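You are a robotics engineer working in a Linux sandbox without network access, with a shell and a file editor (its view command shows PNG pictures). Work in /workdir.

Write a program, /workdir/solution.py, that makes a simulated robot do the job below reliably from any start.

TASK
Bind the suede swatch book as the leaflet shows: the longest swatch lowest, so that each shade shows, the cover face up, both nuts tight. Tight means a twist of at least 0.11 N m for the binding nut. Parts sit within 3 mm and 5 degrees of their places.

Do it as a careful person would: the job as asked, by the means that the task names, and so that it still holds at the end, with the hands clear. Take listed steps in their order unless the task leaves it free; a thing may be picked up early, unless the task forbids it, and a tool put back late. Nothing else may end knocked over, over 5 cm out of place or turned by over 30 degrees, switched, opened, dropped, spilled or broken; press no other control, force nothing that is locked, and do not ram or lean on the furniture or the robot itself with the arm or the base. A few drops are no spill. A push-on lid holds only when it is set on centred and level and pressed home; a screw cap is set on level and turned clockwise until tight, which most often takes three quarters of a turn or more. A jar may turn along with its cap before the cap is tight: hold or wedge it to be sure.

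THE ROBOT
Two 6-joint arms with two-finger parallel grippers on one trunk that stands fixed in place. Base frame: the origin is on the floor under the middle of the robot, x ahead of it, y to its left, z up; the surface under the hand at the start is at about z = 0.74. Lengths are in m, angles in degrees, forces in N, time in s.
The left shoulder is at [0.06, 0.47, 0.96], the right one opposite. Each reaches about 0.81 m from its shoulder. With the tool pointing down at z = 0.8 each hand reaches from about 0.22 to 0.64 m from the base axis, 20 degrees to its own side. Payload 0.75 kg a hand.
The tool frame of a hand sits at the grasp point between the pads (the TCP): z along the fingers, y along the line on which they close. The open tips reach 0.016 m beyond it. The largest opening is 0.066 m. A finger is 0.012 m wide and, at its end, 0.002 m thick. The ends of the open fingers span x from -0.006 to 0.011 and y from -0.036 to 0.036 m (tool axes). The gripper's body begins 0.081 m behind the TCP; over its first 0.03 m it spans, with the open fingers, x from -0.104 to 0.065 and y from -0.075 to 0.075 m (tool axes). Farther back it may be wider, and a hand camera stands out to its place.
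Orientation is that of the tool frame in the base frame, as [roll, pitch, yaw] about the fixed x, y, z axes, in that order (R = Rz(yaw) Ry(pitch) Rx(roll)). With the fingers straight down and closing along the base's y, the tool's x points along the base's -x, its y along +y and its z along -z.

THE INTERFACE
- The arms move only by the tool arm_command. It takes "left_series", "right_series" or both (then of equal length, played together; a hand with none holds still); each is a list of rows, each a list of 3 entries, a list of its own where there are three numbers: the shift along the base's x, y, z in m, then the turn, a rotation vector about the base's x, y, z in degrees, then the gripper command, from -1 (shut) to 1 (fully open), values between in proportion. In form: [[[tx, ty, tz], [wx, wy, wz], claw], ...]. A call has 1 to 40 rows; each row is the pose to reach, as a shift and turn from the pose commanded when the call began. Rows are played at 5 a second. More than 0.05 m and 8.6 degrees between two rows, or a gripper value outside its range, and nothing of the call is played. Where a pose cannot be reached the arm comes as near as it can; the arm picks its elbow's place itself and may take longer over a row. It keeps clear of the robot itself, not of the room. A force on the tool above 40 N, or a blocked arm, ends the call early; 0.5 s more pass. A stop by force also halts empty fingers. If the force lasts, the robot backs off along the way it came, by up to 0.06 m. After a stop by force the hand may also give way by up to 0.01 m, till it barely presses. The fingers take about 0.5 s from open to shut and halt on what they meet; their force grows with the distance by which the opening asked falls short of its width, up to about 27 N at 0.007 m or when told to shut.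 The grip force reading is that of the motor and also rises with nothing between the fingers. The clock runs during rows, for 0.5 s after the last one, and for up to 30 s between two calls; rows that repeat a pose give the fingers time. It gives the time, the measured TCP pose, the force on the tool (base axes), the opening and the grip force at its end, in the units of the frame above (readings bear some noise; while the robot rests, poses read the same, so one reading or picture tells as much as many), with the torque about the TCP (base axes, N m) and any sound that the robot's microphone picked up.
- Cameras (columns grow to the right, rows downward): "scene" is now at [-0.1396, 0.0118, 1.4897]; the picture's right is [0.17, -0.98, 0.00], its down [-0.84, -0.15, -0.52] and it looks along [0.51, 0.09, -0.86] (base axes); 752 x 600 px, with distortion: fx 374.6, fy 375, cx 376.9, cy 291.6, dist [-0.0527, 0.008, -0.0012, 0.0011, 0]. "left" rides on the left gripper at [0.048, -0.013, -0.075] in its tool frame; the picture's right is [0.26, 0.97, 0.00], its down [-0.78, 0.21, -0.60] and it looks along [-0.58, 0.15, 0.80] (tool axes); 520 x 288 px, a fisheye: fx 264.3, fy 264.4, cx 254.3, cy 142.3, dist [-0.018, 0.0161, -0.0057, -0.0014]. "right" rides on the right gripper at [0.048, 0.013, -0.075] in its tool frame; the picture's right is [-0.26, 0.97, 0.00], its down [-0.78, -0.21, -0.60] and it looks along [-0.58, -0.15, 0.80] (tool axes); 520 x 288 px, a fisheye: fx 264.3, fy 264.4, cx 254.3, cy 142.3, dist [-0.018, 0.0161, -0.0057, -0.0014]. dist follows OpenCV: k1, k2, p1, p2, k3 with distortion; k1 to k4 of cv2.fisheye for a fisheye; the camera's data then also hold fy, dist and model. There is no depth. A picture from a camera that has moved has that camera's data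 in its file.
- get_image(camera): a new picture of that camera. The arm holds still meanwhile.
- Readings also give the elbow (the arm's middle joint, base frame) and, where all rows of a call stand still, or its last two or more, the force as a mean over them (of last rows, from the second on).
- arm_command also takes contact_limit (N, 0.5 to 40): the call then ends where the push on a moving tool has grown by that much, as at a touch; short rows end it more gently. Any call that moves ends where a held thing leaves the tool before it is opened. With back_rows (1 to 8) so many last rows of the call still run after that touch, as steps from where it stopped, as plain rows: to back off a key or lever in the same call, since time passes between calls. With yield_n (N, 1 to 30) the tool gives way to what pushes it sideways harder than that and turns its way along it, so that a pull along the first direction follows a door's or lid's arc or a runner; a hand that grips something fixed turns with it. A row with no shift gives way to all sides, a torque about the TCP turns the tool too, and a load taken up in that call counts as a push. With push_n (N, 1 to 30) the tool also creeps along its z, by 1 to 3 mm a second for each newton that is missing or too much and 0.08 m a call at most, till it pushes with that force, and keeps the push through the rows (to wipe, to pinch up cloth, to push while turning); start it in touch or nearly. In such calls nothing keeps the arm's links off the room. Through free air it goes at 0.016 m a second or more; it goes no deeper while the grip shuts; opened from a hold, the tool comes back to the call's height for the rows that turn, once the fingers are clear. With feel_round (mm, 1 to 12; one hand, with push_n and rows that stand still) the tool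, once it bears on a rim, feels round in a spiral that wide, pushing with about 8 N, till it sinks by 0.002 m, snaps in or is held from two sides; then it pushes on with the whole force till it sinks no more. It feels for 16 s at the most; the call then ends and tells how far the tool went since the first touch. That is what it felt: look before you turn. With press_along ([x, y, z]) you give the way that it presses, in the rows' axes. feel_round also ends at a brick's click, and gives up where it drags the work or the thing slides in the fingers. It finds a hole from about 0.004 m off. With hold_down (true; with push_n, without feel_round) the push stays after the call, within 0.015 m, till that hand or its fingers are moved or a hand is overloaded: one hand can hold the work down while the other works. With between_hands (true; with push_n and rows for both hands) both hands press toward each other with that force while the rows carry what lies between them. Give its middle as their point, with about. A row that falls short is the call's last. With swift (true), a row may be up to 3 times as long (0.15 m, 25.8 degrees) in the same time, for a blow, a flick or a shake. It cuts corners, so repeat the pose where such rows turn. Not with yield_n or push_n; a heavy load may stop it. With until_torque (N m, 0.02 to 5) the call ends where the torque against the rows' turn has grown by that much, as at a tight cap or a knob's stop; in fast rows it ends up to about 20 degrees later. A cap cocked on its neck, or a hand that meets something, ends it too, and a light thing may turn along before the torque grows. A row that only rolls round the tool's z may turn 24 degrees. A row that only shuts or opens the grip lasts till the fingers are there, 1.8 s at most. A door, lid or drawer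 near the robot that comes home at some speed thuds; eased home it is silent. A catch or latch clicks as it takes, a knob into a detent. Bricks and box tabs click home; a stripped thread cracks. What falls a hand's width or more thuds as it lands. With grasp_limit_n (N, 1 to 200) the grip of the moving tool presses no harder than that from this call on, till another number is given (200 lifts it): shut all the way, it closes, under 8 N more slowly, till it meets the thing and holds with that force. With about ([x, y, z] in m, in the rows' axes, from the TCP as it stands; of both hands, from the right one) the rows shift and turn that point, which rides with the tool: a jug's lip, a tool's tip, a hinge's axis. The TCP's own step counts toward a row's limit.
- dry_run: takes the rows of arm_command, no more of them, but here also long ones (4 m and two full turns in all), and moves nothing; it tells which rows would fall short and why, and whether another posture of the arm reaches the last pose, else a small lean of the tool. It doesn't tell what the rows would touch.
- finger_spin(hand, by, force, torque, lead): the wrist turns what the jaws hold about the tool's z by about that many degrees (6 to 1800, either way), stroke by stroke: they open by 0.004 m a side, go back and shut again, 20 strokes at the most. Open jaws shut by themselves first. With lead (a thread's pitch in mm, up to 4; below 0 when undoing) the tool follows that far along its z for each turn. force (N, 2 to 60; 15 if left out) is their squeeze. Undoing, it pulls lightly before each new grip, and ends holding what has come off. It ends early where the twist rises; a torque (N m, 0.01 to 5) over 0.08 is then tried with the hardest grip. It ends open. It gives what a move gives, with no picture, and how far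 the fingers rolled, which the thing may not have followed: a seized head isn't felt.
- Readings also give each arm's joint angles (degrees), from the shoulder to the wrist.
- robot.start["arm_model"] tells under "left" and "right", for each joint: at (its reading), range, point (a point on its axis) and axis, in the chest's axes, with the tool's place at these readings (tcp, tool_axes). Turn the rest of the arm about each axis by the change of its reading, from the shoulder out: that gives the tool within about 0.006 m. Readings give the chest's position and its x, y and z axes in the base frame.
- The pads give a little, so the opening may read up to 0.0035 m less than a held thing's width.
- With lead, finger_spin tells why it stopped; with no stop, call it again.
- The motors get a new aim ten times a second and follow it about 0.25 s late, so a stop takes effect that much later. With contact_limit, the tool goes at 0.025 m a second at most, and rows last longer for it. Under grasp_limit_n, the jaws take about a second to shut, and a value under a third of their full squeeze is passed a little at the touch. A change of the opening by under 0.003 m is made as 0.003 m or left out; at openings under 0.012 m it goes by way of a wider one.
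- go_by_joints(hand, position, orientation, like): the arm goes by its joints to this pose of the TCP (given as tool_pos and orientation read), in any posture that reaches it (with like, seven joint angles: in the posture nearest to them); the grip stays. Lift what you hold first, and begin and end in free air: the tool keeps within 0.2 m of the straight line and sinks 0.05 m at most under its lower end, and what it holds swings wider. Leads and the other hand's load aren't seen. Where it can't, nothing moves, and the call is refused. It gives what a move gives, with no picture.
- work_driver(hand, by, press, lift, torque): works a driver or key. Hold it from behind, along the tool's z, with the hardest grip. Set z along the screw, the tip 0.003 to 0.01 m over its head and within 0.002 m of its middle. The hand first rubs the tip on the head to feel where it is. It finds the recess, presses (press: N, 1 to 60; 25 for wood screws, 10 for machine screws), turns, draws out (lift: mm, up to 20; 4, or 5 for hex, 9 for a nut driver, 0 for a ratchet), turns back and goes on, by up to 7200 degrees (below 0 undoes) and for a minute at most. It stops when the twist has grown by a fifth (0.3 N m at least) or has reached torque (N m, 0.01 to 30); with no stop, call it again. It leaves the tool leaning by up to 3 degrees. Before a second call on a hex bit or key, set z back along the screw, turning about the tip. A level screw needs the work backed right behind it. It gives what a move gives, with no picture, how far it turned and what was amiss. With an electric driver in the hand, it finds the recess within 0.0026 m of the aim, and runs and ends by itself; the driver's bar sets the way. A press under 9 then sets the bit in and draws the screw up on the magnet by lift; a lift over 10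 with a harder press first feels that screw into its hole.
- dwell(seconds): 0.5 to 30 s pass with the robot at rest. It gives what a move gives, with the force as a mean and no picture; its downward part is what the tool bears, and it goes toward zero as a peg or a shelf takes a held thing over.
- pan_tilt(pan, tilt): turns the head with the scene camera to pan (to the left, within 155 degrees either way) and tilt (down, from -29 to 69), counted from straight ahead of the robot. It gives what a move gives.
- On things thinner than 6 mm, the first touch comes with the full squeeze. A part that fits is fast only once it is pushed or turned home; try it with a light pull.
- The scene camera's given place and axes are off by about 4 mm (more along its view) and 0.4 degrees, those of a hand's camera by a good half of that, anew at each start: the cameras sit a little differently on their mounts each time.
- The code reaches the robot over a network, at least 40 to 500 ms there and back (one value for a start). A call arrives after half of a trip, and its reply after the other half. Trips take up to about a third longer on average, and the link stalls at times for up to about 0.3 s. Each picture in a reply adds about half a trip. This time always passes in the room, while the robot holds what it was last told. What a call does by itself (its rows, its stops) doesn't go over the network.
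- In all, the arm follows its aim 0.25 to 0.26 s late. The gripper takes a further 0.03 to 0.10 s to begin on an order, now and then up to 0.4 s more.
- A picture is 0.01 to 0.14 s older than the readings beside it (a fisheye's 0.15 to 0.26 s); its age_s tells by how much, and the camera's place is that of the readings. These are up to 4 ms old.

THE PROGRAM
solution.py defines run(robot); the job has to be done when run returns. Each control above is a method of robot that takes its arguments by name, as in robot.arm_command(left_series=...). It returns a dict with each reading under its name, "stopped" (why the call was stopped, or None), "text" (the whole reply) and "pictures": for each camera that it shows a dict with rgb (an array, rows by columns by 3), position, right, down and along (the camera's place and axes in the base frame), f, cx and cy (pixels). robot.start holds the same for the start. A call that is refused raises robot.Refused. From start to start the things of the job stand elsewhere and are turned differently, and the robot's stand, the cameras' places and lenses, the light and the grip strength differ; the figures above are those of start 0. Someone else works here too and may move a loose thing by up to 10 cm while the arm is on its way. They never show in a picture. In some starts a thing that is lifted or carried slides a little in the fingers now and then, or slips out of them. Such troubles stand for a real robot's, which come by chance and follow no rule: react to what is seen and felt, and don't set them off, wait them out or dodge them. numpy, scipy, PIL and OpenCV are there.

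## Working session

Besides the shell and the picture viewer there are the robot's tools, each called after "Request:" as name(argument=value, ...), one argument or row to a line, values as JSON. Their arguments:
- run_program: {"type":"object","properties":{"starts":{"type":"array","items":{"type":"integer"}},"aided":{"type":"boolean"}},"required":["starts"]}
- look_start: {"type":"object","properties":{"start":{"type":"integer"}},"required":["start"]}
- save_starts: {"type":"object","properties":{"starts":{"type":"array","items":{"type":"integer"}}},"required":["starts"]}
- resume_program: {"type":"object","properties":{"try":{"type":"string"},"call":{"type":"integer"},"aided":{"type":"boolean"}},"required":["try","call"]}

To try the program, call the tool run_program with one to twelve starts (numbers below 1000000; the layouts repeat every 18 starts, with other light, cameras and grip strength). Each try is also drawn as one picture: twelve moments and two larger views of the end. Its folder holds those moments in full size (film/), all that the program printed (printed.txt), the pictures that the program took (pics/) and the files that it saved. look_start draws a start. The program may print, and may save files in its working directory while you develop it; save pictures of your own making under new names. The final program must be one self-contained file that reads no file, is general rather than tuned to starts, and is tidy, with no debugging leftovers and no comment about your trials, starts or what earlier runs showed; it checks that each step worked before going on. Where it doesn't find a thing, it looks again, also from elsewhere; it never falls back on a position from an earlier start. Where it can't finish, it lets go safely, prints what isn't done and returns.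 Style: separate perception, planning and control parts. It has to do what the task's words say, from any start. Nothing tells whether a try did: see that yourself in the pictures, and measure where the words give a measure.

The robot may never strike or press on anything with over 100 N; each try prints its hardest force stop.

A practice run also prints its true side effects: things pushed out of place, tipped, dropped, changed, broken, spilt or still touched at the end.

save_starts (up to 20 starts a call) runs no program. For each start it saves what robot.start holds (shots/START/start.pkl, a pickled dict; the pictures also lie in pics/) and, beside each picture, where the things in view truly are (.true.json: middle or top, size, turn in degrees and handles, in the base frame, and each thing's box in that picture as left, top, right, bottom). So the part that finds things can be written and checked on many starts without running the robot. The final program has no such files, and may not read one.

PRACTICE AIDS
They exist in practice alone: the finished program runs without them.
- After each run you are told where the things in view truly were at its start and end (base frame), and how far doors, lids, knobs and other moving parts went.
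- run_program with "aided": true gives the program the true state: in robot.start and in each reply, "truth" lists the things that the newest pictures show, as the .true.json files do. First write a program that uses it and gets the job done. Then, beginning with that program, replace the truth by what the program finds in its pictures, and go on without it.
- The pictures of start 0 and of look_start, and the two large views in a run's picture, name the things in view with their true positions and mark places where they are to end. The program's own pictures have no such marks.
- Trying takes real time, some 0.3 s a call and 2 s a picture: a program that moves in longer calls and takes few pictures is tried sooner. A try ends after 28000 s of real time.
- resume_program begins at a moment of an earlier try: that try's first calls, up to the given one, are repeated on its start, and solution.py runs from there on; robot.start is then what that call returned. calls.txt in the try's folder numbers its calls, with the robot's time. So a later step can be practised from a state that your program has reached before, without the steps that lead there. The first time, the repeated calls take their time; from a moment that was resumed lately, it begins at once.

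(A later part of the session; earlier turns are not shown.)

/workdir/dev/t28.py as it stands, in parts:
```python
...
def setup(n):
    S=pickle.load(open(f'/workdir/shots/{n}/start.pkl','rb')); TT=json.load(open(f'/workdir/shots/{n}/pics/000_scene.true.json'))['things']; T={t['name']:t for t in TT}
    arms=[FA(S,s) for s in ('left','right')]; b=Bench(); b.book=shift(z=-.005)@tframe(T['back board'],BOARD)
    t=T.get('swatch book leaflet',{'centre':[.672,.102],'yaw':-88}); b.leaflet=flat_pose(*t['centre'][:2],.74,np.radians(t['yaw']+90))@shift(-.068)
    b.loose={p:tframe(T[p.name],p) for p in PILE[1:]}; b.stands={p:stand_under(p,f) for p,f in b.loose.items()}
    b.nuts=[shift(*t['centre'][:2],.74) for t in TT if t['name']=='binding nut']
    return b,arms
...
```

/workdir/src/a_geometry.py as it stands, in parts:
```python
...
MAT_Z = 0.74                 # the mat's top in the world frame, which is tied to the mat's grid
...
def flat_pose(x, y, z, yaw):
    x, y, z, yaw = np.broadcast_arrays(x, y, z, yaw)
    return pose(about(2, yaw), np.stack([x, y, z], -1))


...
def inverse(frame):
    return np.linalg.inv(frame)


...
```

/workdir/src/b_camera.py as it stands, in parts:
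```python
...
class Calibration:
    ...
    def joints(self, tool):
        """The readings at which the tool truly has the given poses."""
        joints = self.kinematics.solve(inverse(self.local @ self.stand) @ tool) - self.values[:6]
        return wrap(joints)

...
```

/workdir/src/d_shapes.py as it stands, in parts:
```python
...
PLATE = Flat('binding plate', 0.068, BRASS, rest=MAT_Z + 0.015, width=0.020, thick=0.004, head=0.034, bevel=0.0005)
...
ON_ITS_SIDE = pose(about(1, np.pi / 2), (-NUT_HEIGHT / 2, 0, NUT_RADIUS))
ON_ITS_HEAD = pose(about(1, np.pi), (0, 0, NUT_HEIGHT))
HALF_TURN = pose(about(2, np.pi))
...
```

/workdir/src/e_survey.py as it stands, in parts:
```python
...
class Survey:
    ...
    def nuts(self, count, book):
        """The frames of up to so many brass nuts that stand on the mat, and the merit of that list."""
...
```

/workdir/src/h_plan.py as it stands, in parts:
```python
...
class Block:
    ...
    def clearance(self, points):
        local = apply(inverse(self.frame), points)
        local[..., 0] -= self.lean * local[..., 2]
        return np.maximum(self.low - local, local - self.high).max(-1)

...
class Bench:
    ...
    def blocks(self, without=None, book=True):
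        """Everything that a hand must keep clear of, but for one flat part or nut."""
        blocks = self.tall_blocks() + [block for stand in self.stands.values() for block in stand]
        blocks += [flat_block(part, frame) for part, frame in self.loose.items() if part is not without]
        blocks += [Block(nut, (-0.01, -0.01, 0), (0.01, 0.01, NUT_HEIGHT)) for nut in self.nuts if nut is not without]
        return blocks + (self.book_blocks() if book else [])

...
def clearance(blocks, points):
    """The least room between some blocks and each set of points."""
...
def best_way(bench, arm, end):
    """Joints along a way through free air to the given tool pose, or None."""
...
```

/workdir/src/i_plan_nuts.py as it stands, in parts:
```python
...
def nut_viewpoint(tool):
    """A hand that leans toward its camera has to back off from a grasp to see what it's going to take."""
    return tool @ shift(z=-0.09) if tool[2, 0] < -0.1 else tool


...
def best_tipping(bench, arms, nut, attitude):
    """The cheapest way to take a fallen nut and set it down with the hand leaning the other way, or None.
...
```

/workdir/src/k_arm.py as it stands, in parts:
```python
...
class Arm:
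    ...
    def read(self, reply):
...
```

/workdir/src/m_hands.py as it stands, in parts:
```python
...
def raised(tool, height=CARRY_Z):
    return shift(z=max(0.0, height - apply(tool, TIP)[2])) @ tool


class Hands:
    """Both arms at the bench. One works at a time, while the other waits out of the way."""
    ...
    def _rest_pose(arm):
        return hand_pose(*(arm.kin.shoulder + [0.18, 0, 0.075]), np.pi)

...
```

```bash
cd /workdir && cat src/a_geometry.py; cat dev/mk.sh; cat dev/x20.py; cat dev/t77.py; ls runs 2>/dev/null | tail; ls
```

```text
"""Binds the suede swatch book.

The swatches go onto the back board's posts, the longest first, and then the cover and the plate. For each nut,
one hand holds the book down while the other runs the nut down its post and tightens it.

The arms' readings are too coarse for that, so each picture from a hand is tied to the grid on the mat.
The file goes from geometry through perception, planning and control to the job itself.
"""

import copy
import functools
import itertools
from types import SimpleNamespace

import cv2
import numpy as np
from scipy.spatial.transform import Rotation

MAT_Z = 0.74                 # the mat's top in the world frame, which is tied to the mat's grid
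GRID = 0.01                  # pitch of that grid; every fifth line is bold


# ======================================================================================
# Geometry
# ======================================================================================

def turn(vector):
    return cv2.Rodrigues(np.asarray(vector, float))[0]


def turn_of(matrix):
    return Rotation.from_matrix(matrix).as_rotvec()


def about(axis, angle):
    """Rotation matrices about x, y or z (axis 0, 1 or 2), for one angle or an array of them."""
    angle = np.asarray(angle, float)
    i, j = (axis + 1) % 3, (axis + 2) % 3
    out = np.zeros(angle.shape + (3, 3))
    out[..., axis, axis] = 1
    out[..., i, i] = out[..., j, j] = np.cos(angle)
    out[..., j, i] = np.sin(angle)
    out[..., i, j] = -np.sin(angle)
    return out


def pose(rotation=np.eye(3), position=(0, 0, 0)):
    rotation, position = np.asarray(rotation, float), np.asarray(position, float)
    out = np.zeros(np.broadcast_shapes(rotation.shape[:-2], position.shape[:-1]) + (4, 4))
    out[..., :3, :3], out[..., :3, 3], out[..., 3, 3] = rotation, position, 1
    return out


def flat_pose(x, y, z, yaw):
    x, y, z, yaw = np.broadcast_arrays(x, y, z, yaw)
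    return pose(about(2, yaw), np.stack([x, y, z], -1))


def shift(x=0.0, y=0.0, z=0.0):
    return pose(position=(x, y, z))


def inverse(frame):
    return np.linalg.inv(frame)


def apply(frame, points):
    return np.asarray(points, float) @ np.swapaxes(frame[..., :3, :3], -1, -2) + (
        frame[:3, 3] if frame.ndim == 2 else frame[..., None, :3, 3])


def nudged(frame, step):
    """The frame shifted by step[:3] and turned about its origin by step[3:], in the outer axes."""
    return pose(turn(step[3:]) @ frame[:3, :3], frame[:3, 3] + step[:3])


def gap(target, frame):
    """The step that takes frame to target."""
    return np.concatenate([target[:3, 3] - frame[:3, 3], turn_of(target[:3, :3] @ frame[:3, :3].T)])


def yaw_of(frame):
    return np.arctan2(frame[..., 1, 0], frame[..., 0, 0])


def tilt_of(frame):
    return np.arccos(np.clip(abs(frame[2, 2]), 0, 1))


def levelled(frame, z):
    return flat_pose(frame[0, 3], frame[1, 3], z, yaw_of(frame))


def wrap(angle):
    return (angle + np.pi) % (2 * np.pi) - np.pi


def lattice_of(*ticks):
    return np.stack(np.meshgrid(*ticks, indexing='ij'), -1).reshape(-1, len(ticks))


def orthonormal(matrix):
    u, _, vt = np.linalg.svd(np.asarray(matrix, float))
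    return u @ vt


class Kinematics:
    """One arm: waist, shoulder, elbow and a ball wrist.

    Joint angles are in radians. On either arm, the last one falls as a hand that points down turns clockwise.
    """

    JOINTS = [0, 1, 3, 4, 5, 6]

    def __init__(self, model, chest):
        points = np.array(model['point'])[self.JOINTS] + chest
        axes = np.array(model['axis'])[self.JOINTS]
        tool = orthonormal(np.array(model['tool_axes']).T)
        self.mirror = np.array([1, 1, 1, 1, 1, -np.sign(axes[5] @ tool[:, 2])])
        at = self.from_readings(model['at'])
        self.range = np.radians(model['range'])[self.JOINTS]
        self.shoulder = points[1]
        upper, fore = points[2] - points[1], points[4] - points[2]
        self.upper, self.fore = np.linalg.norm(upper), np.linalg.norm(fore)
        self.hand = np.linalg.norm(np.array(model['tcp']) + chest - points[4])
        self.sign = np.array([np.sign(axes[0, 2]), 1, 1, np.sign(axes[3] @ fore), 1, -1])
        ahead = np.cross(axes[1], [0, 0, 1])
        self.crook = np.arctan2(upper @ ahead, upper[2]) - at[1]
        self.flange = np.eye(3)
        self.flange = self.chain(at)[0][:3, :3].T @ tool

    def from_readings(self, readings):
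        return np.radians(readings)[self.JOINTS] * self.mirror

    def to_readings(self, joints):
        return np.insert(np.degrees(joints * self.mirror), 2, 0).tolist()

    def chain(self, joints):
        """The tool's pose, and each joint's axis and a point on it."""
        q = joints * self.sign
        waist = about(2, q[0])
        elbow = self.shoulder + waist @ about(1, q[1] + self.crook)[:, 2] * self.upper
        fore = waist @ about(1, q[1] + q[2])
        wrist = elbow + fore[:, 2] * self.fore
        rolled = fore @ about(2, q[3])
        hand = rolled @ about(1, q[4]) @ about(2, q[5])
        axes = np.array([waist[:, 2], waist[:, 1], waist[:, 1], fore[:, 2], rolled[:, 1], hand[:, 2]])
        points = np.array([self.shoulder, self.shoulder, elbow, wrist, wrist, wrist])
        return pose(hand @ self.flange, wrist + hand[:, 2] * self.hand), axes * self.sign[:, None], points

    def forward(self, joints):
        return self.chain(joints)[0]

    def jacobian(self, joints, point):
        _, axes, points = self.chain(joints)
        return np.vstack([np.cross(axes, point - points).T, axes.T])

    def solve(self, tool):
        """Joint angles for tool poses, elbow up; out of reach, the arm comes out straight."""
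        hand = tool[..., :3, :3] @ self.flange.T
        arm = tool[..., :3, 3] - hand[..., :, 2] * self.hand - self.shoulder
        waist = np.arctan2(arm[..., 1], arm[..., 0])
        radius = np.hypot(arm[..., 0], arm[..., 1])
        bend = np.arccos(np.clip((radius ** 2 + arm[..., 2] ** 2 - self.upper ** 2 - self.fore ** 2)
                                 / (2 * self.upper * self.fore), -1, 1))
        upper = np.arctan2(radius, arm[..., 2]) - np.arctan2(self.fore * np.sin(bend),
                                                             self.upper + self.fore * np.cos(bend))
        rest = np.swapaxes(about(2, waist) @ about(1, upper + bend), -1, -2) @ hand
        return self.sign * np.stack([waist, upper - self.crook, bend + self.crook,
                                     np.arctan2(rest[..., 1, 2], rest[..., 0, 2]),
                                     np.arccos(np.clip(rest[..., 2, 2], -1, 1)),
                                     np.arctan2(rest[..., 2, 1], -rest[..., 2, 0])], -1)

    def stretch(self, joints):
        """The wrist's distance from the shoulder."""
        bend = joints[..., 2] - self.crook
        return np.sqrt(self.upper ** 2 + self.fore ** 2 + 2 * self.upper * self.fore * np.cos(bend))

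    def margin(self, joints):
        """How far postures are from the joints' limits, a straight elbow and a straight wrist."""
        low = self.range[:, 0].copy()
        low[2], low[4] = self.crook + np.radians(6), np.radians(12)
        return np.minimum(joints - low, self.range[:, 1] - joints).min(-1)
#!/bin/sh
cd /workdir; cat src/[a-y]_*.py dev/hook.py $1 > solution.py
def nut_truth(reply): return [(np.round(np.array(t['centre'])*1000).astype(int).tolist(),t.get('tilt')) for t in reply.get('truth') or [] if t['name']=='binding nut']
NAME=lambda a:'up' if a is STANDING else 'side' if a is ON_ITS_SIDE else 'head'
_ex=NutWork._examine
def _examine(self,guess):
    n=NV[0]; r=_ex(self,guess); LOG.append(('ex',n,NV[0],guess,r and (NAME(r[0]),r[1]),nut_truth(self.hands.working.reply)))
    print('   examine',r and (NAME(r[0]),show(r[1])[[0,1,5]]),nut_truth(self.hands.working.reply)); return r
NutWork._examine=_examine
_p2=Job._persist
def persist2(self,step,*a):
    if step.__name__=='_fasten' and a==(0,):
        b,N=self.bench,self.nuts; rng=np.random.default_rng(int(b.book[0,3]*1e5))
        try:
            nut=b.nuts[rng.integers(len(b.nuts))]; att,f=N._examine(nut); b.forget(nut)
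            N._tip_over(ON_ITS_HEAD,best_tipping(b,self.arms,f,ON_ITS_HEAD))
            if rng.random()<.5:
                nut=b.nuts[-1]; att,f=N._examine(nut); b.forget(nut)
                N._tip_over(att,best_tipping(b,self.arms,f@HALF_TURN,att))
        except Exception as e: print('upsetting went wrong',repr(e)); self._empty_hands()
        print('-- upset')
    return _p2(self,step,*a)
Job._persist=persist2
from lib import *
exec(open('hook.py').read().split('JOB=[None]')[0].split('def dump')[1].join(['def dump','']))
job=restore(None,pickle.load(open(sorted(glob.glob('/workdir/runs/063_start226/af1*.pkl'))[1],'rb'))); b=job.bench; b.nuts=[]
for a in job.arms: a.shunned=[]
for yaw in (129,132,134):
    nut=flat_pose(.313,.095,MAT_Z,np.radians(yaw)); t=best_tipping(b,job.arms,nut,ON_ITS_SIDE) or best_tipping(b,job.arms,nut@HALF_TURN,ON_ITS_SIDE); a=t.arm
    print(a.side,show(t.nut),'leans',np.degrees(np.arcsin([t.grasp[2,0],t.end[2,0]])))
    for name,T in (('grasp',t.nut@t.grasp),('view',raised(nut_viewpoint(t.nut@t.grasp))),('raised',raised(t.nut@t.grasp)),('end',t.goal@t.end),('end raised',raised(t.goal@t.end))):
        j=a.calibration.joints(T); print('  ',name,np.degrees(j),'margin %.2f'%a.kin.margin(j),posture_cost(a,T))
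062_start217
062_start219
063_start220
063_start221
063_start222
063_start223
063_start224
063_start225
063_start226
063_start227
dev
keep
pics
runs
shots
solution.py
src
start0
```

```bash
cd /workdir && cut -c1-220 runs/063_start222/printed.txt | tail -60; cat dev/hook.py
```

```text
   examine ('up', array([654.2, 265.6,   0.0])) [([652, 276, 746], 0), ([479, 177, 746], 0)]
   examine ('side', array([419.6, 183.3,  64.2])) [([417, 193, 749], 89), ([479, 177, 746], 0)]
-- upset
Setback: the nut does not go onto the post.
  at t=866.1
   examine ('up', array([480.6, 167.5,   0.0])) []
   examine ('head', array([293.1, 100.7,  -0.0])) []
   examine ('side', array([354.4, 141.0,  33.7])) [([352, 151, 749], 89), ([479, 177, 746], 0)]
   examine ('up', array([357.5, 145.9,   0.0])) [([355, 156, 746], 0), ([479, 177, 746], 0)]
Setback: the nut does not go onto the post.
  at t=1198.7
   examine ('up', array([480.7, 167.4,  -0.0])) [([293, 96, 746], 0), ([479, 177, 746], 0)]
   examine ('up', array([295.0,  86.4,   0.0])) [([293, 96, 746], 0), ([479, 177, 746], 0)]
Setback: the book is not where it was.
  at t=1368.3
Setback: the left arm did not finish its move: stopped in row 24 (left hand): the force on the tool passed its limit at 40 N (the readings are from after the stop); the commanded pose is now the measured one.
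  at t=1387.5
Setback: the left arm did not finish its move: stopped in row 20 (left hand): the force on the tool passed its limit at 40 N (the readings are from after the stop); the commanded pose is now the measured one.
  at t=1401.9
Setback: the left arm did not finish its move: stopped in row 21 (left hand): the force on the tool passed its limit at 40 N (the readings are from after the stop); the commanded pose is now the measured one.
  at t=1425.1
Setback: the left arm did not finish its move: stopped in row 21 (left hand): the force on the tool passed its limit at 40 N (the readings are from after the stop); the commanded pose is now the measured one.
  at t=1439.8
Setback: the left arm did not finish its move: stopped in row 17 (left hand): the force on the tool passed its limit at 40 N (the readings are from after the stop); the commanded pose is now the measured one.
Setback: the left arm did not finish its move: stopped in row 18 (left hand): the force on the tool passed its limit at 41 N (the readings are from after the stop); the commanded pose is now the measured one.
Setback: the left arm did not finish its move: stopped in row 18 (left hand): the force on the tool passed its limit at 40 N (the readings are from after the stop); the commanded pose is now the measured one.
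Not done: the nut on post 1 is not tight; the nut on post 2 is not tight.

import pickle,time as _time,traceback
LOG=[]; NV=[0]
np.set_printoptions(precision=1,suppress=True,linewidth=220,floatmode='fixed')
def show(F): return np.array([*(F[:3,3]*1000),*np.degrees(turn_of(F[:3,:3]@about(2,-yaw_of(F))))[:2],np.degrees(yaw_of(F))])
def sg(g): return np.array([*(g[:3]*1000),*np.degrees(g[3:])])
TRACE=[]
def tr(*a): TRACE.append(' '.join(str(x) for x in a))
_look=Arm.look
def look(self,*a,**k):
    nf=len(self.calibration.fixes) and self.calibration.fixes[-1]; v=_look(self,*a,**k); v.fixed=bool(self.calibration.fixes) and self.calibration.fixes[-1] is not nf; v.n=NV[0]; NV[0]+=1
    LOG.append(('view',self.side,{x:y for x,y in v.__dict__.items() if x!='smooth'},self.tool,self.width,self.reply['time']))
    if not v.fixed: tr('  view',v.n,'not fixed')
    return v
Arm.look=look
def save(): pickle.dump(LOG,open('log.pkl','wb')); open('trace.txt','w').write('\n'.join(TRACE)+'\n')
LASTFIT=[None]
_sup=supported
def supported(fit,*d): LASTFIT[0]=fit; return _sup(fit,*d)
def _wrapfind(name):
    f=globals()[name]
    def g(view,*a):
        r=f(view,*a); guess=[x for x in a if isinstance(x,np.ndarray)][0]; fit=LASTFIT[0]
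        view=view[-1] if isinstance(view,list) else view; view=getattr(view,'view',view); LOG.append(('find',name,view.n,[getattr(x,'name',x) for x in a],r))
        tr('  %s v%d %s'%(name,view.n,getattr(a[0],'name','')),'NONE' if r is None else show(inverse(guess)@r),' '.join('%.2f'%fit.support(k) for k in range(6)))
        return r
    globals()[name]=g
for _n in ('find_flat','find_held','find_book','find_nut','find_nut_on_post','find_astray'): _wrapfind(_n)
_lib=lies_in_book
def lies_in_book(view,part,book):
    r=_lib(view,part,book); f=LASTFIT[0]; tr('  lies_in_book',r,show(inverse(book@shift(z=top_of(part)))@f.frame),'%.2f'%f.support(0,1)); return r
_wig=Arm.wiggle
def wiggle(self,a): _wig(self,a); tr('    wiggle F',self.force)
Arm.wiggle=wiggle
_glide=Arm.glide
def glide(self,target,point,*a,**k):
    _glide(self,target,point,*a,**k); tr('    glide z%.1f'%((target[2,3]-MAT_Z)*1000),show(inverse(target)@self.tool@point),'F',self.force)
Arm.glide=glide
def _wrapm(cls,name):
    f=getattr(cls,name)
    def g(self,*a,**k):
        arm=[x for x in a if isinstance(x,Arm)]
        tr(name,*[getattr(x,'name',None) or x.side for x in a if isinstance(x,(Arm,Flat))],*(['t=%.0f'%arm[0].reply['time'],'stretch %.3f'%arm[0].kin.stretch(arm[0].joints)] if arm else []))
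        try: r=f(self,*a,**k)
        except Exception as e: tr(' !',name,repr(e)); raise
        if r is not None: tr(' ->',name,r)
        return r
    setattr(cls,name,g)
for _c,_ns in ((Hands,('lay_down','calibrate')),(FlatWork,('take','_enter_posts','put_on_posts','_work_down')),(NutWork,('hold_book','take','_enter_post','start_on_post','_wrench','tighten'))):
    for _n in _ns: _wrapm(_c,_n)
def tru(reply): return [int(t['yaw']) for t in reply.get('truth') or [] if ('nut' in t['name'] and t['centre'][2]>.76) or 'plate'==t['name'][-5:]] or ''
_roll=Arm.roll
def roll(self,angle,point=None):
    _roll(self,angle,point); tr('    roll %.0f to %.0f Tz %.2f Fz %.0f w %.1f'%(np.degrees(angle),np.degrees(self.joints[5]),self.twist,self.force[2],self.width*1000),'g%.0f'%self.reply[self.side+'_finger_force'],tru(self.reply),*[v for k,v in self.reply.items() if 'sound' in k])
Arm.roll=roll
_wb=NutWork._wind_back
def _wind_back(self,hold,post,nut):
    r=_wb(self,hold,post,nut); tr('  left %.1f'%((self.bench.capped[post]-NUT_SEAT)*1000),'off post',(r[:2,3]-self.bench.post_tip(post)[:2,3])*1000,'holder',(apply(hold.holder.tool,TIP)-apply(self.bench.book@hold.pose,TIP))*1000); return r
NutWork._wind_back=_wind_back
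def dump(job,path):
    r=job.hands.robot; job.hands.robot=None; keep=[a.reply for a in job.arms]
    st={'arms':[{k:(v.__dict__ if k in('calibration','lattice') else v) for k,v in a.__dict__.items() if k not in('robot','kin','reply','held','last_view','partner')} for a in job.arms]}
    job.hands.robot=r
    for a,d in zip(job.arms,st['arms']): d['held']=a.held and ((PILE+[NUT]).index(a.held[0]),a.held[1])
    for a in st['arms']: a['calibration']={k:v for k,v in a['calibration'].items() if k!='kinematics'}
    b=job.bench; st.update(kin=[a.kin.__dict__ for a in job.arms],book=b.book,leaflet=b.leaflet,top=PILE.index(b.top),loose={PILE.index(p):f for p,f in b.loose.items()},nuts=b.nuts,capped=b.capped,
        stands={PILE.index(p):[x.__dict__ for x in s] for p,s in b.stands.items()},head=job.hands.head_error,ready=job.ready,tight=job.tight,holding=job.hands.holding and job.hands.holding.side,working=job.hands.working and job.hands.working.side)
    pickle.dump(st,open(path,'wb'))
def restore(robot,st):
    def mk(cls,d): o=cls.__new__(cls); o.__dict__.update(d); return o
    lat=mk(Lattice,st['arms'][0]['lattice']); arms=[]
    for d,k in zip(st['arms'],st['kin']):
        kin=mk(Kinematics,dict({'mirror':np.ones(6)},**k)); a=mk(Arm,dict({'shunned':[]},**d)); a.robot,a.kin,a.lattice,a.held=robot,kin,lat,None; a.calibration=mk(Calibration,dict(d['calibration'],kinematics=kin)); a.reply={'time':0}; a.held=d.get('held') and ((PILE+[NUT])[d['held'][0]],d['held'][1]); arms.append(a)
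    arms[0].partner,arms[1].partner=arms[::-1]
    b=Bench(); b.capped=st.get('capped',{}); b.book,b.leaflet,b.top,b.nuts=st['book'],st['leaflet'],PILE[st['top']],st['nuts']; b.loose={PILE[i]:f for i,f in st['loose'].items()}; b.stands={PILE[i]:[mk(Block,x) for x in s] for i,s in st['stands'].items()}
    h=mk(Hands,dict(robot=robot,bench=b,holding={'left':arms[0],'right':arms[1],None:None}[st.get('holding')],arms=arms,head_error=st['head'],working={'left':arms[0],'right':arms[1],None:None}[st['working']]))
    return mk(Job,dict(hands=h,bench=b,arms=arms,ready=st.get('ready',True),tight=st.get('tight',set()),flats=FlatWork(h),nuts=NutWork(h)))

JOB=[None]
def things(reply,names=None): return '; '.join('%s %d %d %d y%d t%d'%(t['name'].split()[0] if 'nut' not in t['name'] else 'nut',*[1000*c for c in t['centre']],t['yaw'],t.get('tilt',0)) for t in reply.get('truth') or [] if 'rack' not in t['name'] and 'rest' not in t['name'] and 'leaflet' not in t['name'])
_persist=Job._persist
def persist(self,step,*a):
    JOB[0]=self; name=step.__name__+''.join(str(getattr(x,'name',x)).split()[0] for x in a); t=max(x.reply['time'] for x in self.arms)
    tr('=====',name,'t=%.1f'%t)
    if self.bench.book is not None and self.ready: dump(self,'st%s.pkl'%name)
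    return _persist(self,step,*a)
Job._persist=persist
_afresh=Job._start_afresh
def afresh(self,**k):
    t=max(x.reply['time'] for x in self.arms); print('  at t=%.1f'%t); tr('##### afresh t=%.1f'%t,things(max((x.reply for x in self.arms),key=lambda r:r['time']))); dump(self,'af%d.pkl'%t)
    return _afresh(self,**k)
Job._start_afresh=afresh
_stock=Job._take_stock
def stock(self,*a):
    r=_stock(self,*a); b=self.bench; tr('stock book',None if r is None else show(r)[[0,1,5]],*['%s %s'%(p.name.split()[0],show(f@shift(p.middle))[[0,1,2,5]]) for p,f in b.loose.items()],'nuts',*[n[:2,3]*1000 for n in b.nuts]); return r
Job._take_stock=stock
_imp=Sighting.improve
def improve(self,search,*a):
    m=self.merit; _imp(self,search,*a)
    if m<SURE: TRACE[-1]+=' %s %.2f'%(next((x.name.split()[0] for x in a if isinstance(x,Flat)),'nuts'),self.merit)
Sighting.improve=improve
_sinit=Survey.__init__
def sinit(self,view,*a):
    if not hasattr(view,'n'): view.n=NV[0]; NV[0]+=1; LOG.append(('view','scene',{x:y for x,y in view.__dict__.items() if x!='smooth'},None,0,0))
    tr('  survey v%d'%view.n); _sinit(self,view,*a)
Survey.__init__=sinit
_Sinit=Setback.__init__
def Sinit(self,*a): _Sinit(self,*a); tr('  SETBACK',*a)
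Setback.__init__=Sinit
_run=run
def run(robot):
    try: _run(robot)
    except Exception: print(traceback.format_exc()[-700:])
    finally: save()
```

```bash
cd /workdir && grep -n "_enter_post\|SETBACK\|afresh" runs/063_start222/trace.txt | grep -v _enter_posts | tail -50 | cut -c1-200; awk '/afresh t=1198/{f=1} f' runs/063_start222/trace.txt | awk '/start_on_post/{g=1} g' | head -70 | cut -c1-200
```

```text
331:_enter_post
337: -> _enter_post False
339:_enter_post
345: -> _enter_post False
347:_enter_post
362: -> _enter_post False
364:_enter_post
379: -> _enter_post False
381:_enter_post
393: -> _enter_post False
394:  SETBACK the nut does not go onto the post
396:##### afresh t=866.1 back 333 14 763 y-103 t0; brown 333 15 748 y-104 t0; red 334 22 751 y-103 t0; orange 336 28 755 y-103 t0; beige 338 34 758 y-103 t0; green 339 40 761 y-103 t0; blue 341 45 765
412:  SETBACK the nut is askew in the hand
421:  SETBACK the nut is askew in the hand
438:_enter_post
450: -> _enter_post False
452:_enter_post
458: -> _enter_post False
460:_enter_post
469: -> _enter_post False
471:_enter_post
477: -> _enter_post False
479:_enter_post
491: -> _enter_post False
492:  SETBACK the nut does not go onto the post
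494:##### afresh t=1198.7 back 334 6 763 y-102 t0; brown 334 7 748 y-103 t0; red 336 14 751 y-102 t0; orange 337 20 754 y-102 t0; beige 338 26 758 y-102 t0; green 339 32 761 y-102 t0; blue 341 36 765 
518:_enter_post
527: -> _enter_post False
529:_enter_post
538: -> _enter_post False
540:  SETBACK the book is not where it was
542:##### afresh t=1368.3 back 433 26 779 y-109 t11; brown 433 30 764 y-109 t11; red 435 35 769 y-108 t11; orange 437 40 773 y-108 t11; beige 439 45 778 y-108 t11; green 441 50 782 y-108 t11; blue 443
546:  SETBACK the left arm did not finish its move: stopped in row 24 (left hand): the force on the tool passed its limit at 40 N (the readings are from after the stop); the commanded pose is now the 
548:##### afresh t=1387.5 back 233 129 763 y149 t0; brown 235 128 748 y149 t0; red 241 124 751 y150 t0; orange 246 121 755 y150 t0; beige 251 118 758 y150 t0; green 256 115 761 y150 t0; blue 260 112 7
551:  SETBACK the left arm did not finish its move: stopped in row 20 (left hand): the force on the tool passed its limit at 40 N (the readings are from after the stop); the commanded pose is now the 
553:##### afresh t=1401.9 back 217 91 763 y178 t0; brown 219 91 748 y178 t0; red 226 90 751 y179 t0; orange 232 90 754 y179 t0; beige 238 90 758 y179 t0; green 244 90 761 y179 t0; blue 249 89 765 y178
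556:  SETBACK the nut is askew in the hand
558:  SETBACK the left arm did not finish its move: stopped in row 21 (left hand): the force on the tool passed its limit at 40 N (the readings are from after the stop); the commanded pose is now the 
560:##### afresh t=1425.1 back 469 132 763 y7 t0; brown 468 131 748 y7 t0; red 461 131 751 y8 t0; orange 455 130 754 y8 t0; beige 449 129 758 y8 t0; green 443 128 761 y8 t0; blue 438 128 765 y7 t0; gr
563:  SETBACK the left arm did not finish its move: stopped in row 21 (left hand): the force on the tool passed its limit at 40 N (the readings are from after the stop); the commanded pose is now the 
565:##### afresh t=1439.8 back 417 198 774 y68 t7; brown 418 198 759 y68 t7; red 415 192 761 y68 t7; orange 412 186 764 y68 t7; beige 410 180 767 y68 t7; green 408 174 769 y68 t7; blue 405 169 772 y67
568:  SETBACK the left arm did not finish its move: stopped in row 17 (left hand): the force on the tool passed its limit at 40 N (the readings are from after the stop); the commanded pose is now the 
573:  SETBACK the left arm did not finish its move: stopped in row 18 (left hand): the force on the tool passed its limit at 41 N (the readings are from after the stop); the commanded pose is now the 
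577:  SETBACK the left arm did not finish its move: stopped in row 18 (left hand): the force on the tool passed its limit at 40 N (the readings are from after the stop); the commanded pose is now the 
581:  SETBACK the nut is askew in the hand
start_on_post
  find_book v166 binding plate [-0.7 -0.3  0.0  0.0  0.0  0.7] 0.92 0.89 0.89 0.90 0.68 0.82
_enter_post
  find_nut v167  [ 0.3  0.3 -0.0 -0.0 -0.0  0.0] 0.96 0.66 nan nan nan nan
    glide z56.8 [ 1.1  0.6 -1.3  0.2 -0.7 -0.1] F [-2.3  4.3  1.6]
    glide z51.8 [-0.2  0.4 -1.1  0.2 -0.5 -0.1] F [-1.5  2.1  1.0]
    glide z47.8 [ 1.2 -0.0 -1.2  0.0 -0.9 -0.2] F [-3.0  3.5  2.2]
    glide z56.8 [-1.9  0.4  1.8  0.2  0.2 -0.1] F [ 0.7 -0.5  2.1]
    glide z51.8 [-0.6  0.7  1.0  0.2 -0.3  0.0] F [-0.6  1.4  1.8]
    glide z47.8 [ 0.1  0.1  0.3 -0.1 -0.5 -0.1] F [-1.0  1.0  2.0]
    glide z42.8 [ 0.0 -0.2  2.7 -0.1 -0.6 -0.1] F [-0.9  1.4  7.3]
 -> _enter_post False
  find_book v168 binding plate [-0.2 -0.9  0.0  0.0  0.0 -0.4] 0.86 0.89 0.89 0.92 0.67 0.87
_enter_post
  find_nut v169  [-1.0  1.1 -0.1 -0.0 -0.0  0.0] 0.93 0.26 nan nan nan nan
    glide z56.8 [ 1.4  1.1 -2.0  0.2 -1.0 -0.2] F [-3.0  4.9  0.3]
    glide z51.8 [ 0.7 -1.0 -0.9 -0.3 -1.0 -0.0] F [-2.3  3.2  0.5]
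    glide z47.8 [ 0.5 -0.9  0.2 -0.4 -1.0 -0.0] F [-2.4  2.2  2.2]
    glide z56.8 [-0.5  0.8  0.4  0.3 -0.2  0.2] F [-2.1  2.3  2.1]
    glide z51.8 [ 0.7  0.2 -0.6  0.0 -0.6  0.0] F [-3.0  4.2  1.8]
    glide z47.8 [-0.2  0.2  0.9  0.0 -0.5  0.1] F [-1.1  1.5  2.2]
    glide z42.8 [-0.4  0.4  2.2  0.0 -0.5 -0.0] F [-1.6  2.9  5.8]
 -> _enter_post False
  find_book v170 binding plate NONE 0.93 0.26 nan nan nan nan
  SETBACK the book is not where it was
 ! start_on_post Setback('the book is not where it was')
##### afresh t=1368.3 back 433 26 779 y-109 t11; brown 433 30 764 y-109 t11; red 435 35 769 y-108 t11; orange 437 40 773 y-108 t11; beige 439 45 778 y-108 t11; green 441 50 782 y-108 t11; blue 443 55 
lay_down left t=1368 stretch 0.557
  find_nut v171  [ 3.7 -1.6  0.0  0.0 -0.0 -0.0] 0.70 0.36 nan nan nan nan
    glide z8.0 [ 9.9 -6.5 27.0 -1.1  0.2 -0.0] F [-8.9 15.6 35.1]
  SETBACK the left arm did not finish its move: stopped in row 24 (left hand): the force on the tool passed its limit at 40 N (the readings are from after the stop); the commanded pose is now the meas
 ! lay_down Setback('the left arm did not finish its move: stopped in row 24 (left hand): the force on the tool passed its limit at 40 N (the readings are from after the stop); the commanded pose is n
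##### afresh t=1387.5 back 233 129 763 y149 t0; brown 235 128 748 y149 t0; red 241 124 751 y150 t0; orange 246 121 755 y150 t0; beige 251 118 758 y150 t0; green 256 115 761 y150 t0; blue 260 112 765 y
lay_down left t=1388 stretch 0.458
  find_nut v172  [ 1.2  1.4  0.0  0.0 -0.0 -0.0] 0.69 0.43 nan nan nan nan
  SETBACK the left arm did not finish its move: stopped in row 20 (left hand): the force on the tool passed its limit at 40 N (the readings are from after the stop); the commanded pose is now the meas
 ! lay_down Setback('the left arm did not finish its move: stopped in row 20 (left hand): the force on the tool passed its limit at 40 N (the readings are from after the stop); the commanded pose is n
##### afresh t=1401.9 back 217 91 763 y178 t0; brown 219 91 748 y178 t0; red 226 90 751 y179 t0; orange 232 90 754 y179 t0; beige 238 90 758 y179 t0; green 244 90 761 y179 t0; blue 249 89 765 y178 t0;
lay_down left t=1402 stretch 0.451
  find_nut v173  NONE 0.27 0.70 nan nan nan nan
  SETBACK the nut is askew in the hand
    glide z8.0 [ 2.1  5.1 26.8  1.1 -0.4  0.1] F [-13.4  13.7  34.4]
  SETBACK the left arm did not finish its move: stopped in row 21 (left hand): the force on the tool passed its limit at 40 N (the readings are from after the stop); the commanded pose is now the meas
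 ! lay_down Setback('the left arm did not finish its move: stopped in row 21 (left hand): the force on the tool passed its limit at 40 N (the readings are from after the stop); the commanded pose is n
##### afresh t=1425.1 back 469 132 763 y7 t0; brown 468 131 748 y7 t0; red 461 131 751 y8 t0; orange 455 130 754 y8 t0; beige 449 129 758 y8 t0; green 443 128 761 y8 t0; blue 438 128 765 y7 t0; grey 4
lay_down left t=1425 stretch 0.477
  find_nut v174  [ 0.8  0.9  0.0  0.0 -0.0 -0.0] 0.72 0.37 nan nan nan nan
  SETBACK the left arm did not finish its move: stopped in row 21 (left hand): the force on the tool passed its limit at 40 N (the readings are from after the stop); the commanded pose is now the meas
 ! lay_down Setback('the left arm did not finish its move: stopped in row 21 (left hand): the force on the tool passed its limit at 40 N (the readings are from after the stop); the commanded pose is n
##### afresh t=1439.8 back 417 198 774 y68 t7; brown 418 198 759 y68 t7; red 415 192 761 y68 t7; orange 412 186 764 y68 t7; beige 410 180 767 y68 t7; green 408 174 769 y68 t7; blue 405 169 772 y67 t7;
lay_down left t=1440 stretch 0.478
  find_nut v175  [ 0.2  0.8  0.0  0.0 -0.0 -0.0] 0.68 0.41 nan nan nan nan
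  SETBACK the left arm did not finish its move: stopped in row 17 (left hand): the force on the tool passed its limit at 40 N (the readings are from after the stop); the commanded pose is now the meas
 ! lay_down Setback('the left arm did not finish its move: stopped in row 17 (left hand): the force on the tool passed its limit at 40 N (the readings are from after the stop); the commanded pose is n
===== _stand_down t=1452.3
lay_down left t=1452 stretch 0.429
  find_nut v176  [ 1.0  1.1 -0.0  0.0 -0.0 -0.0] 0.70 0.31 nan nan nan nan
  SETBACK the left arm did not finish its move: stopped in row 18 (left hand): the force on the tool passed its limit at 41 N (the readings are from after the stop); the commanded pose is now the meas
 ! lay_down Setback('the left arm did not finish its move: stopped in row 18 (left hand): the force on the tool passed its limit at 41 N (the readings are from after the stop); the commanded pose is n
lay_down left t=1465 stretch 0.448
  find_nut v177  [ 1.4  1.2 -0.0  0.0 -0.0 -0.0] 0.64 0.62 nan nan nan nan
  SETBACK the left arm did not finish its move: stopped in row 18 (left hand): the force on the tool passed its limit at 40 N (the readings are from after the stop); the commanded pose is now the meas
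 ! lay_down Setback('the left arm did not finish its move: stopped in row 18 (left hand): the force on the tool passed its limit at 40 N (the readings are from after the stop); the commanded pose is n
lay_down left t=1480 stretch 0.449
  find_nut v178  NONE 0.59 0.24 nan nan nan nan
  SETBACK the nut is askew in the hand
    glide z8.0 [ 0.4 -1.8 -2.2 -0.4 -0.0  0.2] F [-3.6  2.9  2.3]
    glide z3.0 [ 0.5 -1.5 -0.6 -0.3 -0.0  0.2] F [-2.3  2.9  1.4]
    glide z0.0 [-0.1  0.9 -1.2  0.3  0.1  0.1] F [ 0.0 -0.9  1.5]
```

```bash
cd /workdir && cat > dev/t78.py <<'E'
import glob,re
for f in sorted(glob.glob('/workdir/runs/0[56]*/trace.txt')):
    L=open(f).read().split('\n'); out=[]; cur=None
    for i,l in enumerate(L):
        if l.startswith('start_on_post'): cur=[]; out.append(cur)
        m=re.match(r' -> _enter_post (\w+)',l)
        if m and cur is not None:
            v=[float(x) for x in re.findall(r'-?\d+\.\d',L[i-1].split('[')[1])]
            cur.append('%s%.1f'%('+' if m.group(1)=='True' else 'x',3-v[2]))
    if out: print(f.split('/')[-2],' | '.join(' '.join(c) for c in out))
E
python dev/t78.py | tail -70
```

```text
052_start0 +1.9 | x4.1 +1.8
052_start1 +2.6 | +2.4
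052_start2 +2.7 | +1.9
052_start5 +2.8 | +2.2
055_start16 +2.1 | x-0.4 +1.9
055_start3 +1.8 | +1.7
055_start6 +2.2 | +2.3
055_start7 x1.2 x-1.2 +1.7
055_start8 +2.3 | +2.0
058_start10 +2.5 | +1.6
058_start11 +2.0 | +2.2
058_start12 x1.2 +1.3 | +1.6
058_start13 +2.2 | +2.5
058_start14 +2.1 | +1.4
058_start15 +2.3 | +1.8
058_start17 +2.5 | x0.4 +2.2
058_start9 +1.9 | x0.3 x-1.6 x-1.5 x-1.6 x-1.2 | +2.4
059_start200 +2.5 | +2.1
059_start201 +2.7 | +2.0
059_start202 +2.7 | x0.3 x-0.1 x0.1 x-0.3 x0.0 | x0.2 +2.3
059_start203 x-0.2 x-0.3 +2.0 | +2.0
059_start204 +1.6 | +1.6
059_start205 x0.0 +2.0 | +2.3
059_start206 +2.1 | x-0.6 +2.1
059_start207 x0.3 +2.5 | +1.8
059_start208 +2.2 | +1.3
059_start209 +1.9 | x0.0 +1.7
063_start220 +2.8 | x0.2 | +2.7
063_start221 +1.5 | x0.0 x-0.4 +1.8
063_start222 x-0.7 x-0.6 x-0.5 x-0.8 x-0.9 | x0.7 x1.2 x1.0 x1.0 x-1.3 | x0.3 x0.8
063_start223 +2.3 | +1.9
063_start224 +1.8 | +1.8
063_start225 x-0.5 x-0.6 x-0.6 x-0.4 x-0.8 | +2.2 | +2.1
063_start226 x-0.4 x0.7 +2.3
063_start227 x-0.6 x-0.5 x-0.5 x-0.3 x-0.1 | +1.8 |  |  | x0.9 x0.7 x1.0 x1.1 +1.4
```

```bash
cd /workdir && cat dev/t74.py; echo ------; cat dev/lib.py; echo -----; cat dev/ed.py; grep -n "raised(" src/*.py
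```

```text
from t28 import *
for n in (0,5,13):
    b,arms=setup(n)
    for a in arms:
        print(n,a.side,a.kin.shoulder,*['%.2f/%.2f: %.3f'%(ac,z,a.kin.stretch(a.calibration.joints(hand_pose(0.36,a.kin.shoulder[1]-ac*np.sign(a.kin.shoulder[1]),z,np.pi)))) for ac,z in ((.25,.97),(.45,.97),(.47,.97),(.42,.95),(.4,.95))])
rng=np.random.default_rng(1); tot=[]
for n in range(18):
    b,arms=setup(n); b.nuts=b.nuts[1:]; out='%2d'%n
    if n%2==0: b.loose={}; b.top=PLATE
    for k in range(3):
        while True:
            p=np.array([rng.uniform(.3,.56),rng.uniform(-.05,.3),MAT_Z])
            if clearance(b.blocks(),p[None,None]+[0,0,.003])[0]>.015: break
        nut,att=flat_pose(*p,rng.random()*2*np.pi),(ON_ITS_HEAD,ON_ITS_SIDE)[k%2]; seq=''
        for _ in range(6):
            t=best_tipping(b,arms,nut,att) or best_tipping(b,arms,nut@HALF_TURN,att)
            if t is None: seq+='-'; break
            axis=(t.goal@t.end@inverse(t.grasp)@inverse(t.nut)@nut@att)[:3,2]
            if axis[2]>.7: seq+='U'; break
            att=ON_ITS_HEAD if axis[2]<-.7 else ON_ITS_SIDE; seq+='h' if att is ON_ITS_HEAD else 's'
            nut=t.goal@flat_pose(0,0,0,np.arctan2(axis[1],axis[0]))
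        out+=' | (%d,%d) %s'%(*p[:2]*1000,seq)
    print(out,flush=True)
------
import glob,pickle,sys,json
for f in sorted(glob.glob('/workdir/src/[a-y]_*.py')): exec(compile(open(f).read(),f,'exec'))
np.set_printoptions(precision=2,suppress=True,linewidth=220,sign=' ',floatmode='fixed')
rp=lambda r,s: pose(Rotation.from_euler('xyz',r[s+'_orientation'],degrees=True).as_matrix(),r[s+'_tool_pos'])
def mkview(d):
    v=View.__new__(View); v.__dict__.update(d); v.smooth=cv2.GaussianBlur(v.rgb.astype(np.float32),(0,0),0.6); return v
def views(path):
    return [(mkview(e[2]),)+tuple(e[3:])+(e[1],) for e in pickle.load(open(path,'rb')) if e[0]=='view']
def sheet(ims,cols,path='/tmp/a.png',labels=None):
    ims=[np.ascontiguousarray(i[:,:,::-1]) for i in ims]
    for k,i in enumerate(ims): cv2.putText(i,str(labels[k] if labels is not None else k),(4,14),0,0.5,(0,255,255),1)
    ims+=[ims[0]*0]*(-len(ims)%cols)
    cv2.imwrite(path,np.vstack([np.hstack(ims[i:i+cols]) for i in range(0,len(ims),cols)]))
def ortho(v,frame,half,res=0.0001):
    "resample the picture on the xy plane of frame"
    xs=np.arange(-half[0],half[0],res); ys=np.arange(half[1],-half[1],-res)
    X,Y=np.meshgrid(xs,ys); px=v.pixels(apply(frame,np.stack([X,Y,0*X],-1).reshape(-1,3))).reshape(X.shape+(2,)).astype(np.float32)
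    return cv2.remap(v.rgb,px,None,cv2.INTER_CUBIC)
def crop(v,u,vv,h=30,z=7):
    return cv2.resize(cv2.getRectSubPix(v.rgb,(2*h,2*h),(float(u),float(vv))),None,fx=z,fy=z,interpolation=cv2.INTER_CUBIC)
def draw(v,outline,frame,z=2,im=None,col=(0,255,255),box=None):
    box=box or (0,0,v.rgb.shape[1],v.rgb.shape[0])
    if im is None: im=cv2.resize(v.rgb[box[1]:box[3],box[0]:box[2]],None,fx=z,fy=z,interpolation=cv2.INTER_CUBIC)
    for q in v.pixels(apply(frame,outline(apply(inverse(frame),v.pose[:3,3]))[:,:3])): cv2.circle(im,(int((q[0]-box[0]+.5)*z),int((q[1]-box[1]+.5)*z)),0 if z<3 else 1,col,-1)
    return im
def show(F): return np.array([*(F[:3,3]*1000),*np.degrees(turn_of(F[:3,:3]@about(2,-yaw_of(F))))[:2],np.degrees(yaw_of(F))])
def tframe(t,part):
    yaw=np.radians(t['yaw']); return flat_pose(*t['centre'][:2],part.rest+part.thick,yaw)@shift(-(part.head+part.tail)/2)
def plot(panels,w=1400,h=110,path='/tmp/a.png'):
    "panels: list of (label,[series...]); all series of a panel share a scale"
    out=[]
    for label,ss in panels:
        im=np.full((h,w,3),255,np.uint8); lo=min(np.nanmin(s) for s in ss); hi=max(np.nanmax(s) for s in ss)+1e-9
        for s,c in zip(ss,((0,0,0),(0,0,255),(255,0,0),(0,150,0))):
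            p=np.stack([np.linspace(5,w-5,len(s)),h-5-(np.asarray(s)-lo)/(hi-lo)*(h-10)],1).astype(np.int32); cv2.polylines(im,[p],False,c,1,cv2.LINE_AA)
        cv2.putText(im,'%s [%.2f %.2f]'%(label,lo,hi),(4,12),0,0.45,(0,90,0),1); im[-1]=160; out.append(im)
    cv2.imwrite(path,np.vstack(out))
-----
def sub(path,a,b,n=1):
    path='/workdir/'+path; s=open(path).read(); assert s.count(a)>=1,(path,a); open(path,'w').write(s.replace(a,b) if n==0 else s.replace(a,b,n))
def between(path,a,b,new):
    path='/workdir/'+path; s=open(path).read(); i=s.index(a); j=s.index(b,i) if b else len(s); open(path,'w').write(s[:i]+new+s[j:])
src/m_hands.py:17:def raised(tool, height=CARRY_Z):
src/m_hands.py:43:        goal = raised(arm.tool)
src/m_hands.py:69:        arm.sweep(needed(best_way(self.bench, arm, raised(tool)), 'there is no way for the %s arm' % arm.side))
```

```bash
cd /workdir && cp -r src keep/src_063 && cat > dev/t79.py <<'E'
from t28 import *
rng=np.random.default_rng(1); tot={}
def ways(b,t):
    a=t.arm; a.held=None; a.width=.03; ok=''
    a.joints=a.calibration.joints(Hands._rest_pose(a)); ok+='' if best_way(b,a,raised(nut_viewpoint(t.nut@t.grasp))) is not None else '1'
    a.joints=a.calibration.joints(raised(t.nut@t.grasp)); ok+='' if best_way(b,a,raised(t.goal@t.end)) is not None else '2'
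    return ok
for n in range(18):
    b,arms=setup(n); b.nuts=b.nuts[1:]; out='%2d'%n
    b.loose={}; b.top=PLATE
    for k in range(5):
        while True:
            p=np.array([rng.uniform(.3,.56),rng.uniform(-.05,.3),MAT_Z])
            if clearance(b.blocks(),p[None,None]+[0,0,.003])[0]>.015: break
        nut,att=flat_pose(*p,rng.random()*2*np.pi),(ON_ITS_SIDE,ON_ITS_HEAD)[k%3==2]; seq=''
        for _ in range(6):
            t=best_tipping(b,arms,nut,att) or best_tipping(b,arms,nut@HALF_TURN,att)
            if t is None: seq+='-'; break
            w=ways(b,t)
            if w: seq+='!'+w; break
            axis=(t.goal@t.end@inverse(t.grasp)@inverse(t.nut)@nut@att)[:3,2]
            if axis[2]>.7: seq+='U'; break
            att=ON_ITS_HEAD if axis[2]<-.7 else ON_ITS_SIDE; seq+='h' if att is ON_ITS_HEAD else 's'
            nut=t.goal@flat_pose(0,0,0,np.arctan2(axis[1],axis[0]))
        out+=' | (%d,%d) %s'%(*p[:2]*1000,seq); tot[seq[-1]]=tot.get(seq[-1],0)+1
    print(out,flush=True)
print(tot)
E
cd dev && time python t79.py
```

```text
Traceback (most recent call last):
  File "/workdir/dev/t79.py", line 19, in <module>
    w=ways(b,t)
  File "/workdir/dev/t79.py", line 5, in ways
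    a.joints=a.calibration.joints(Hands._rest_pose(a)); ok+='' if best_way(b,a,raised(nut_viewpoint(t.nut@t.grasp))) is not None else '1'
                                                                  ~~~~~~~~^^^^^^^^^^^^^^^^^^^^^^^^^^^^^^^^^^^^^^^^^^
  File "/workdir/src/h_plan.py", line 364, in best_way
    tools = way_between(arm, arm.tool, end, winding, pull_in, rise)
                             ^^^^^^^^
AttributeError: 'FA' object has no attribute 'tool'

real	0m1.106s
user	0m0.944s
sys	0m0.092s
```

```bash
cd /workdir/dev && sed -i 's/a.joints=a.calibration.joints(Hands._rest_pose(a))/a.tool=Hands._rest_pose(a)/; s/a.joints=a.calibration.joints(raised(t.nut@t.grasp))/a.tool=raised(t.nut@t.grasp)/' t79.py && time python t79.py
```

```text
 0 | (442,-40) U | (417,-3) U | (352,41) sU | (488,139) U | (434,-9) U
 1 | (501,164) hsU | (310,135) U | (316,174) sU | (518,128) U | (301,176) U
 2 | (509,287) U | (425,263) U | (475,271) sU | (363,218) U | (516,-28) hsU
 3 | (342,81) U | (327,171) !1 | (488,178) sU | (441,18) hsU | (319,40) U
 4 | (397,97) U | (518,204) U | (416,78) sU | (352,49) U | (381,151) U
 5 | (501,226) U | (455,271) U | (430,-23) sU | (355,-3) U | (504,53) hsU
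 6 | (436,2) hsU | (490,15) U | (399,126) sU | (374,211) U | (304,56) U
 7 | (368,247) U | (394,216) U | (424,-5) sU | (319,287) U | (459,-38) hsU
 8 | (475,149) U | (547,4) - | (337,201) sU | (334,-33) U | (349,137) U
 9 | (548,283) !1 | (474,245) hsU | (305,-8) sU | (324,159) U | (368,50) U
10 | (340,84) U | (321,25) U | (420,259) sU | (305,239) U | (334,85) U
11 | (321,274) U | (330,-10) U | (323,171) sU | (308,232) U | (480,7) hsU
12 | (317,287) U | (496,-27) hsU | (372,142) sU | (449,288) !1 | (517,-30) U
13 | (365,89) U | (370,151) U | (369,49) sU | (346,169) U | (363,122) U
14 | (424,139) U | (502,47) hsU | (397,168) sU | (309,241) U | (515,234) hsU
15 | (472,6) U | (414,171) U | (475,21) sU | (331,288) U | (545,234) U
16 | (351,117) U | (326,116) U | (511,113) sU | (550,176) U | (383,139) U
17 | (391,290) U | (459,-36) hsU | (354,297) sU | (525,-32) U | (484,57) U
{'U': 86, '1': 3, '-': 1}
real	0m41.170s
user	0m40.834s
sys	0m0.259s
```

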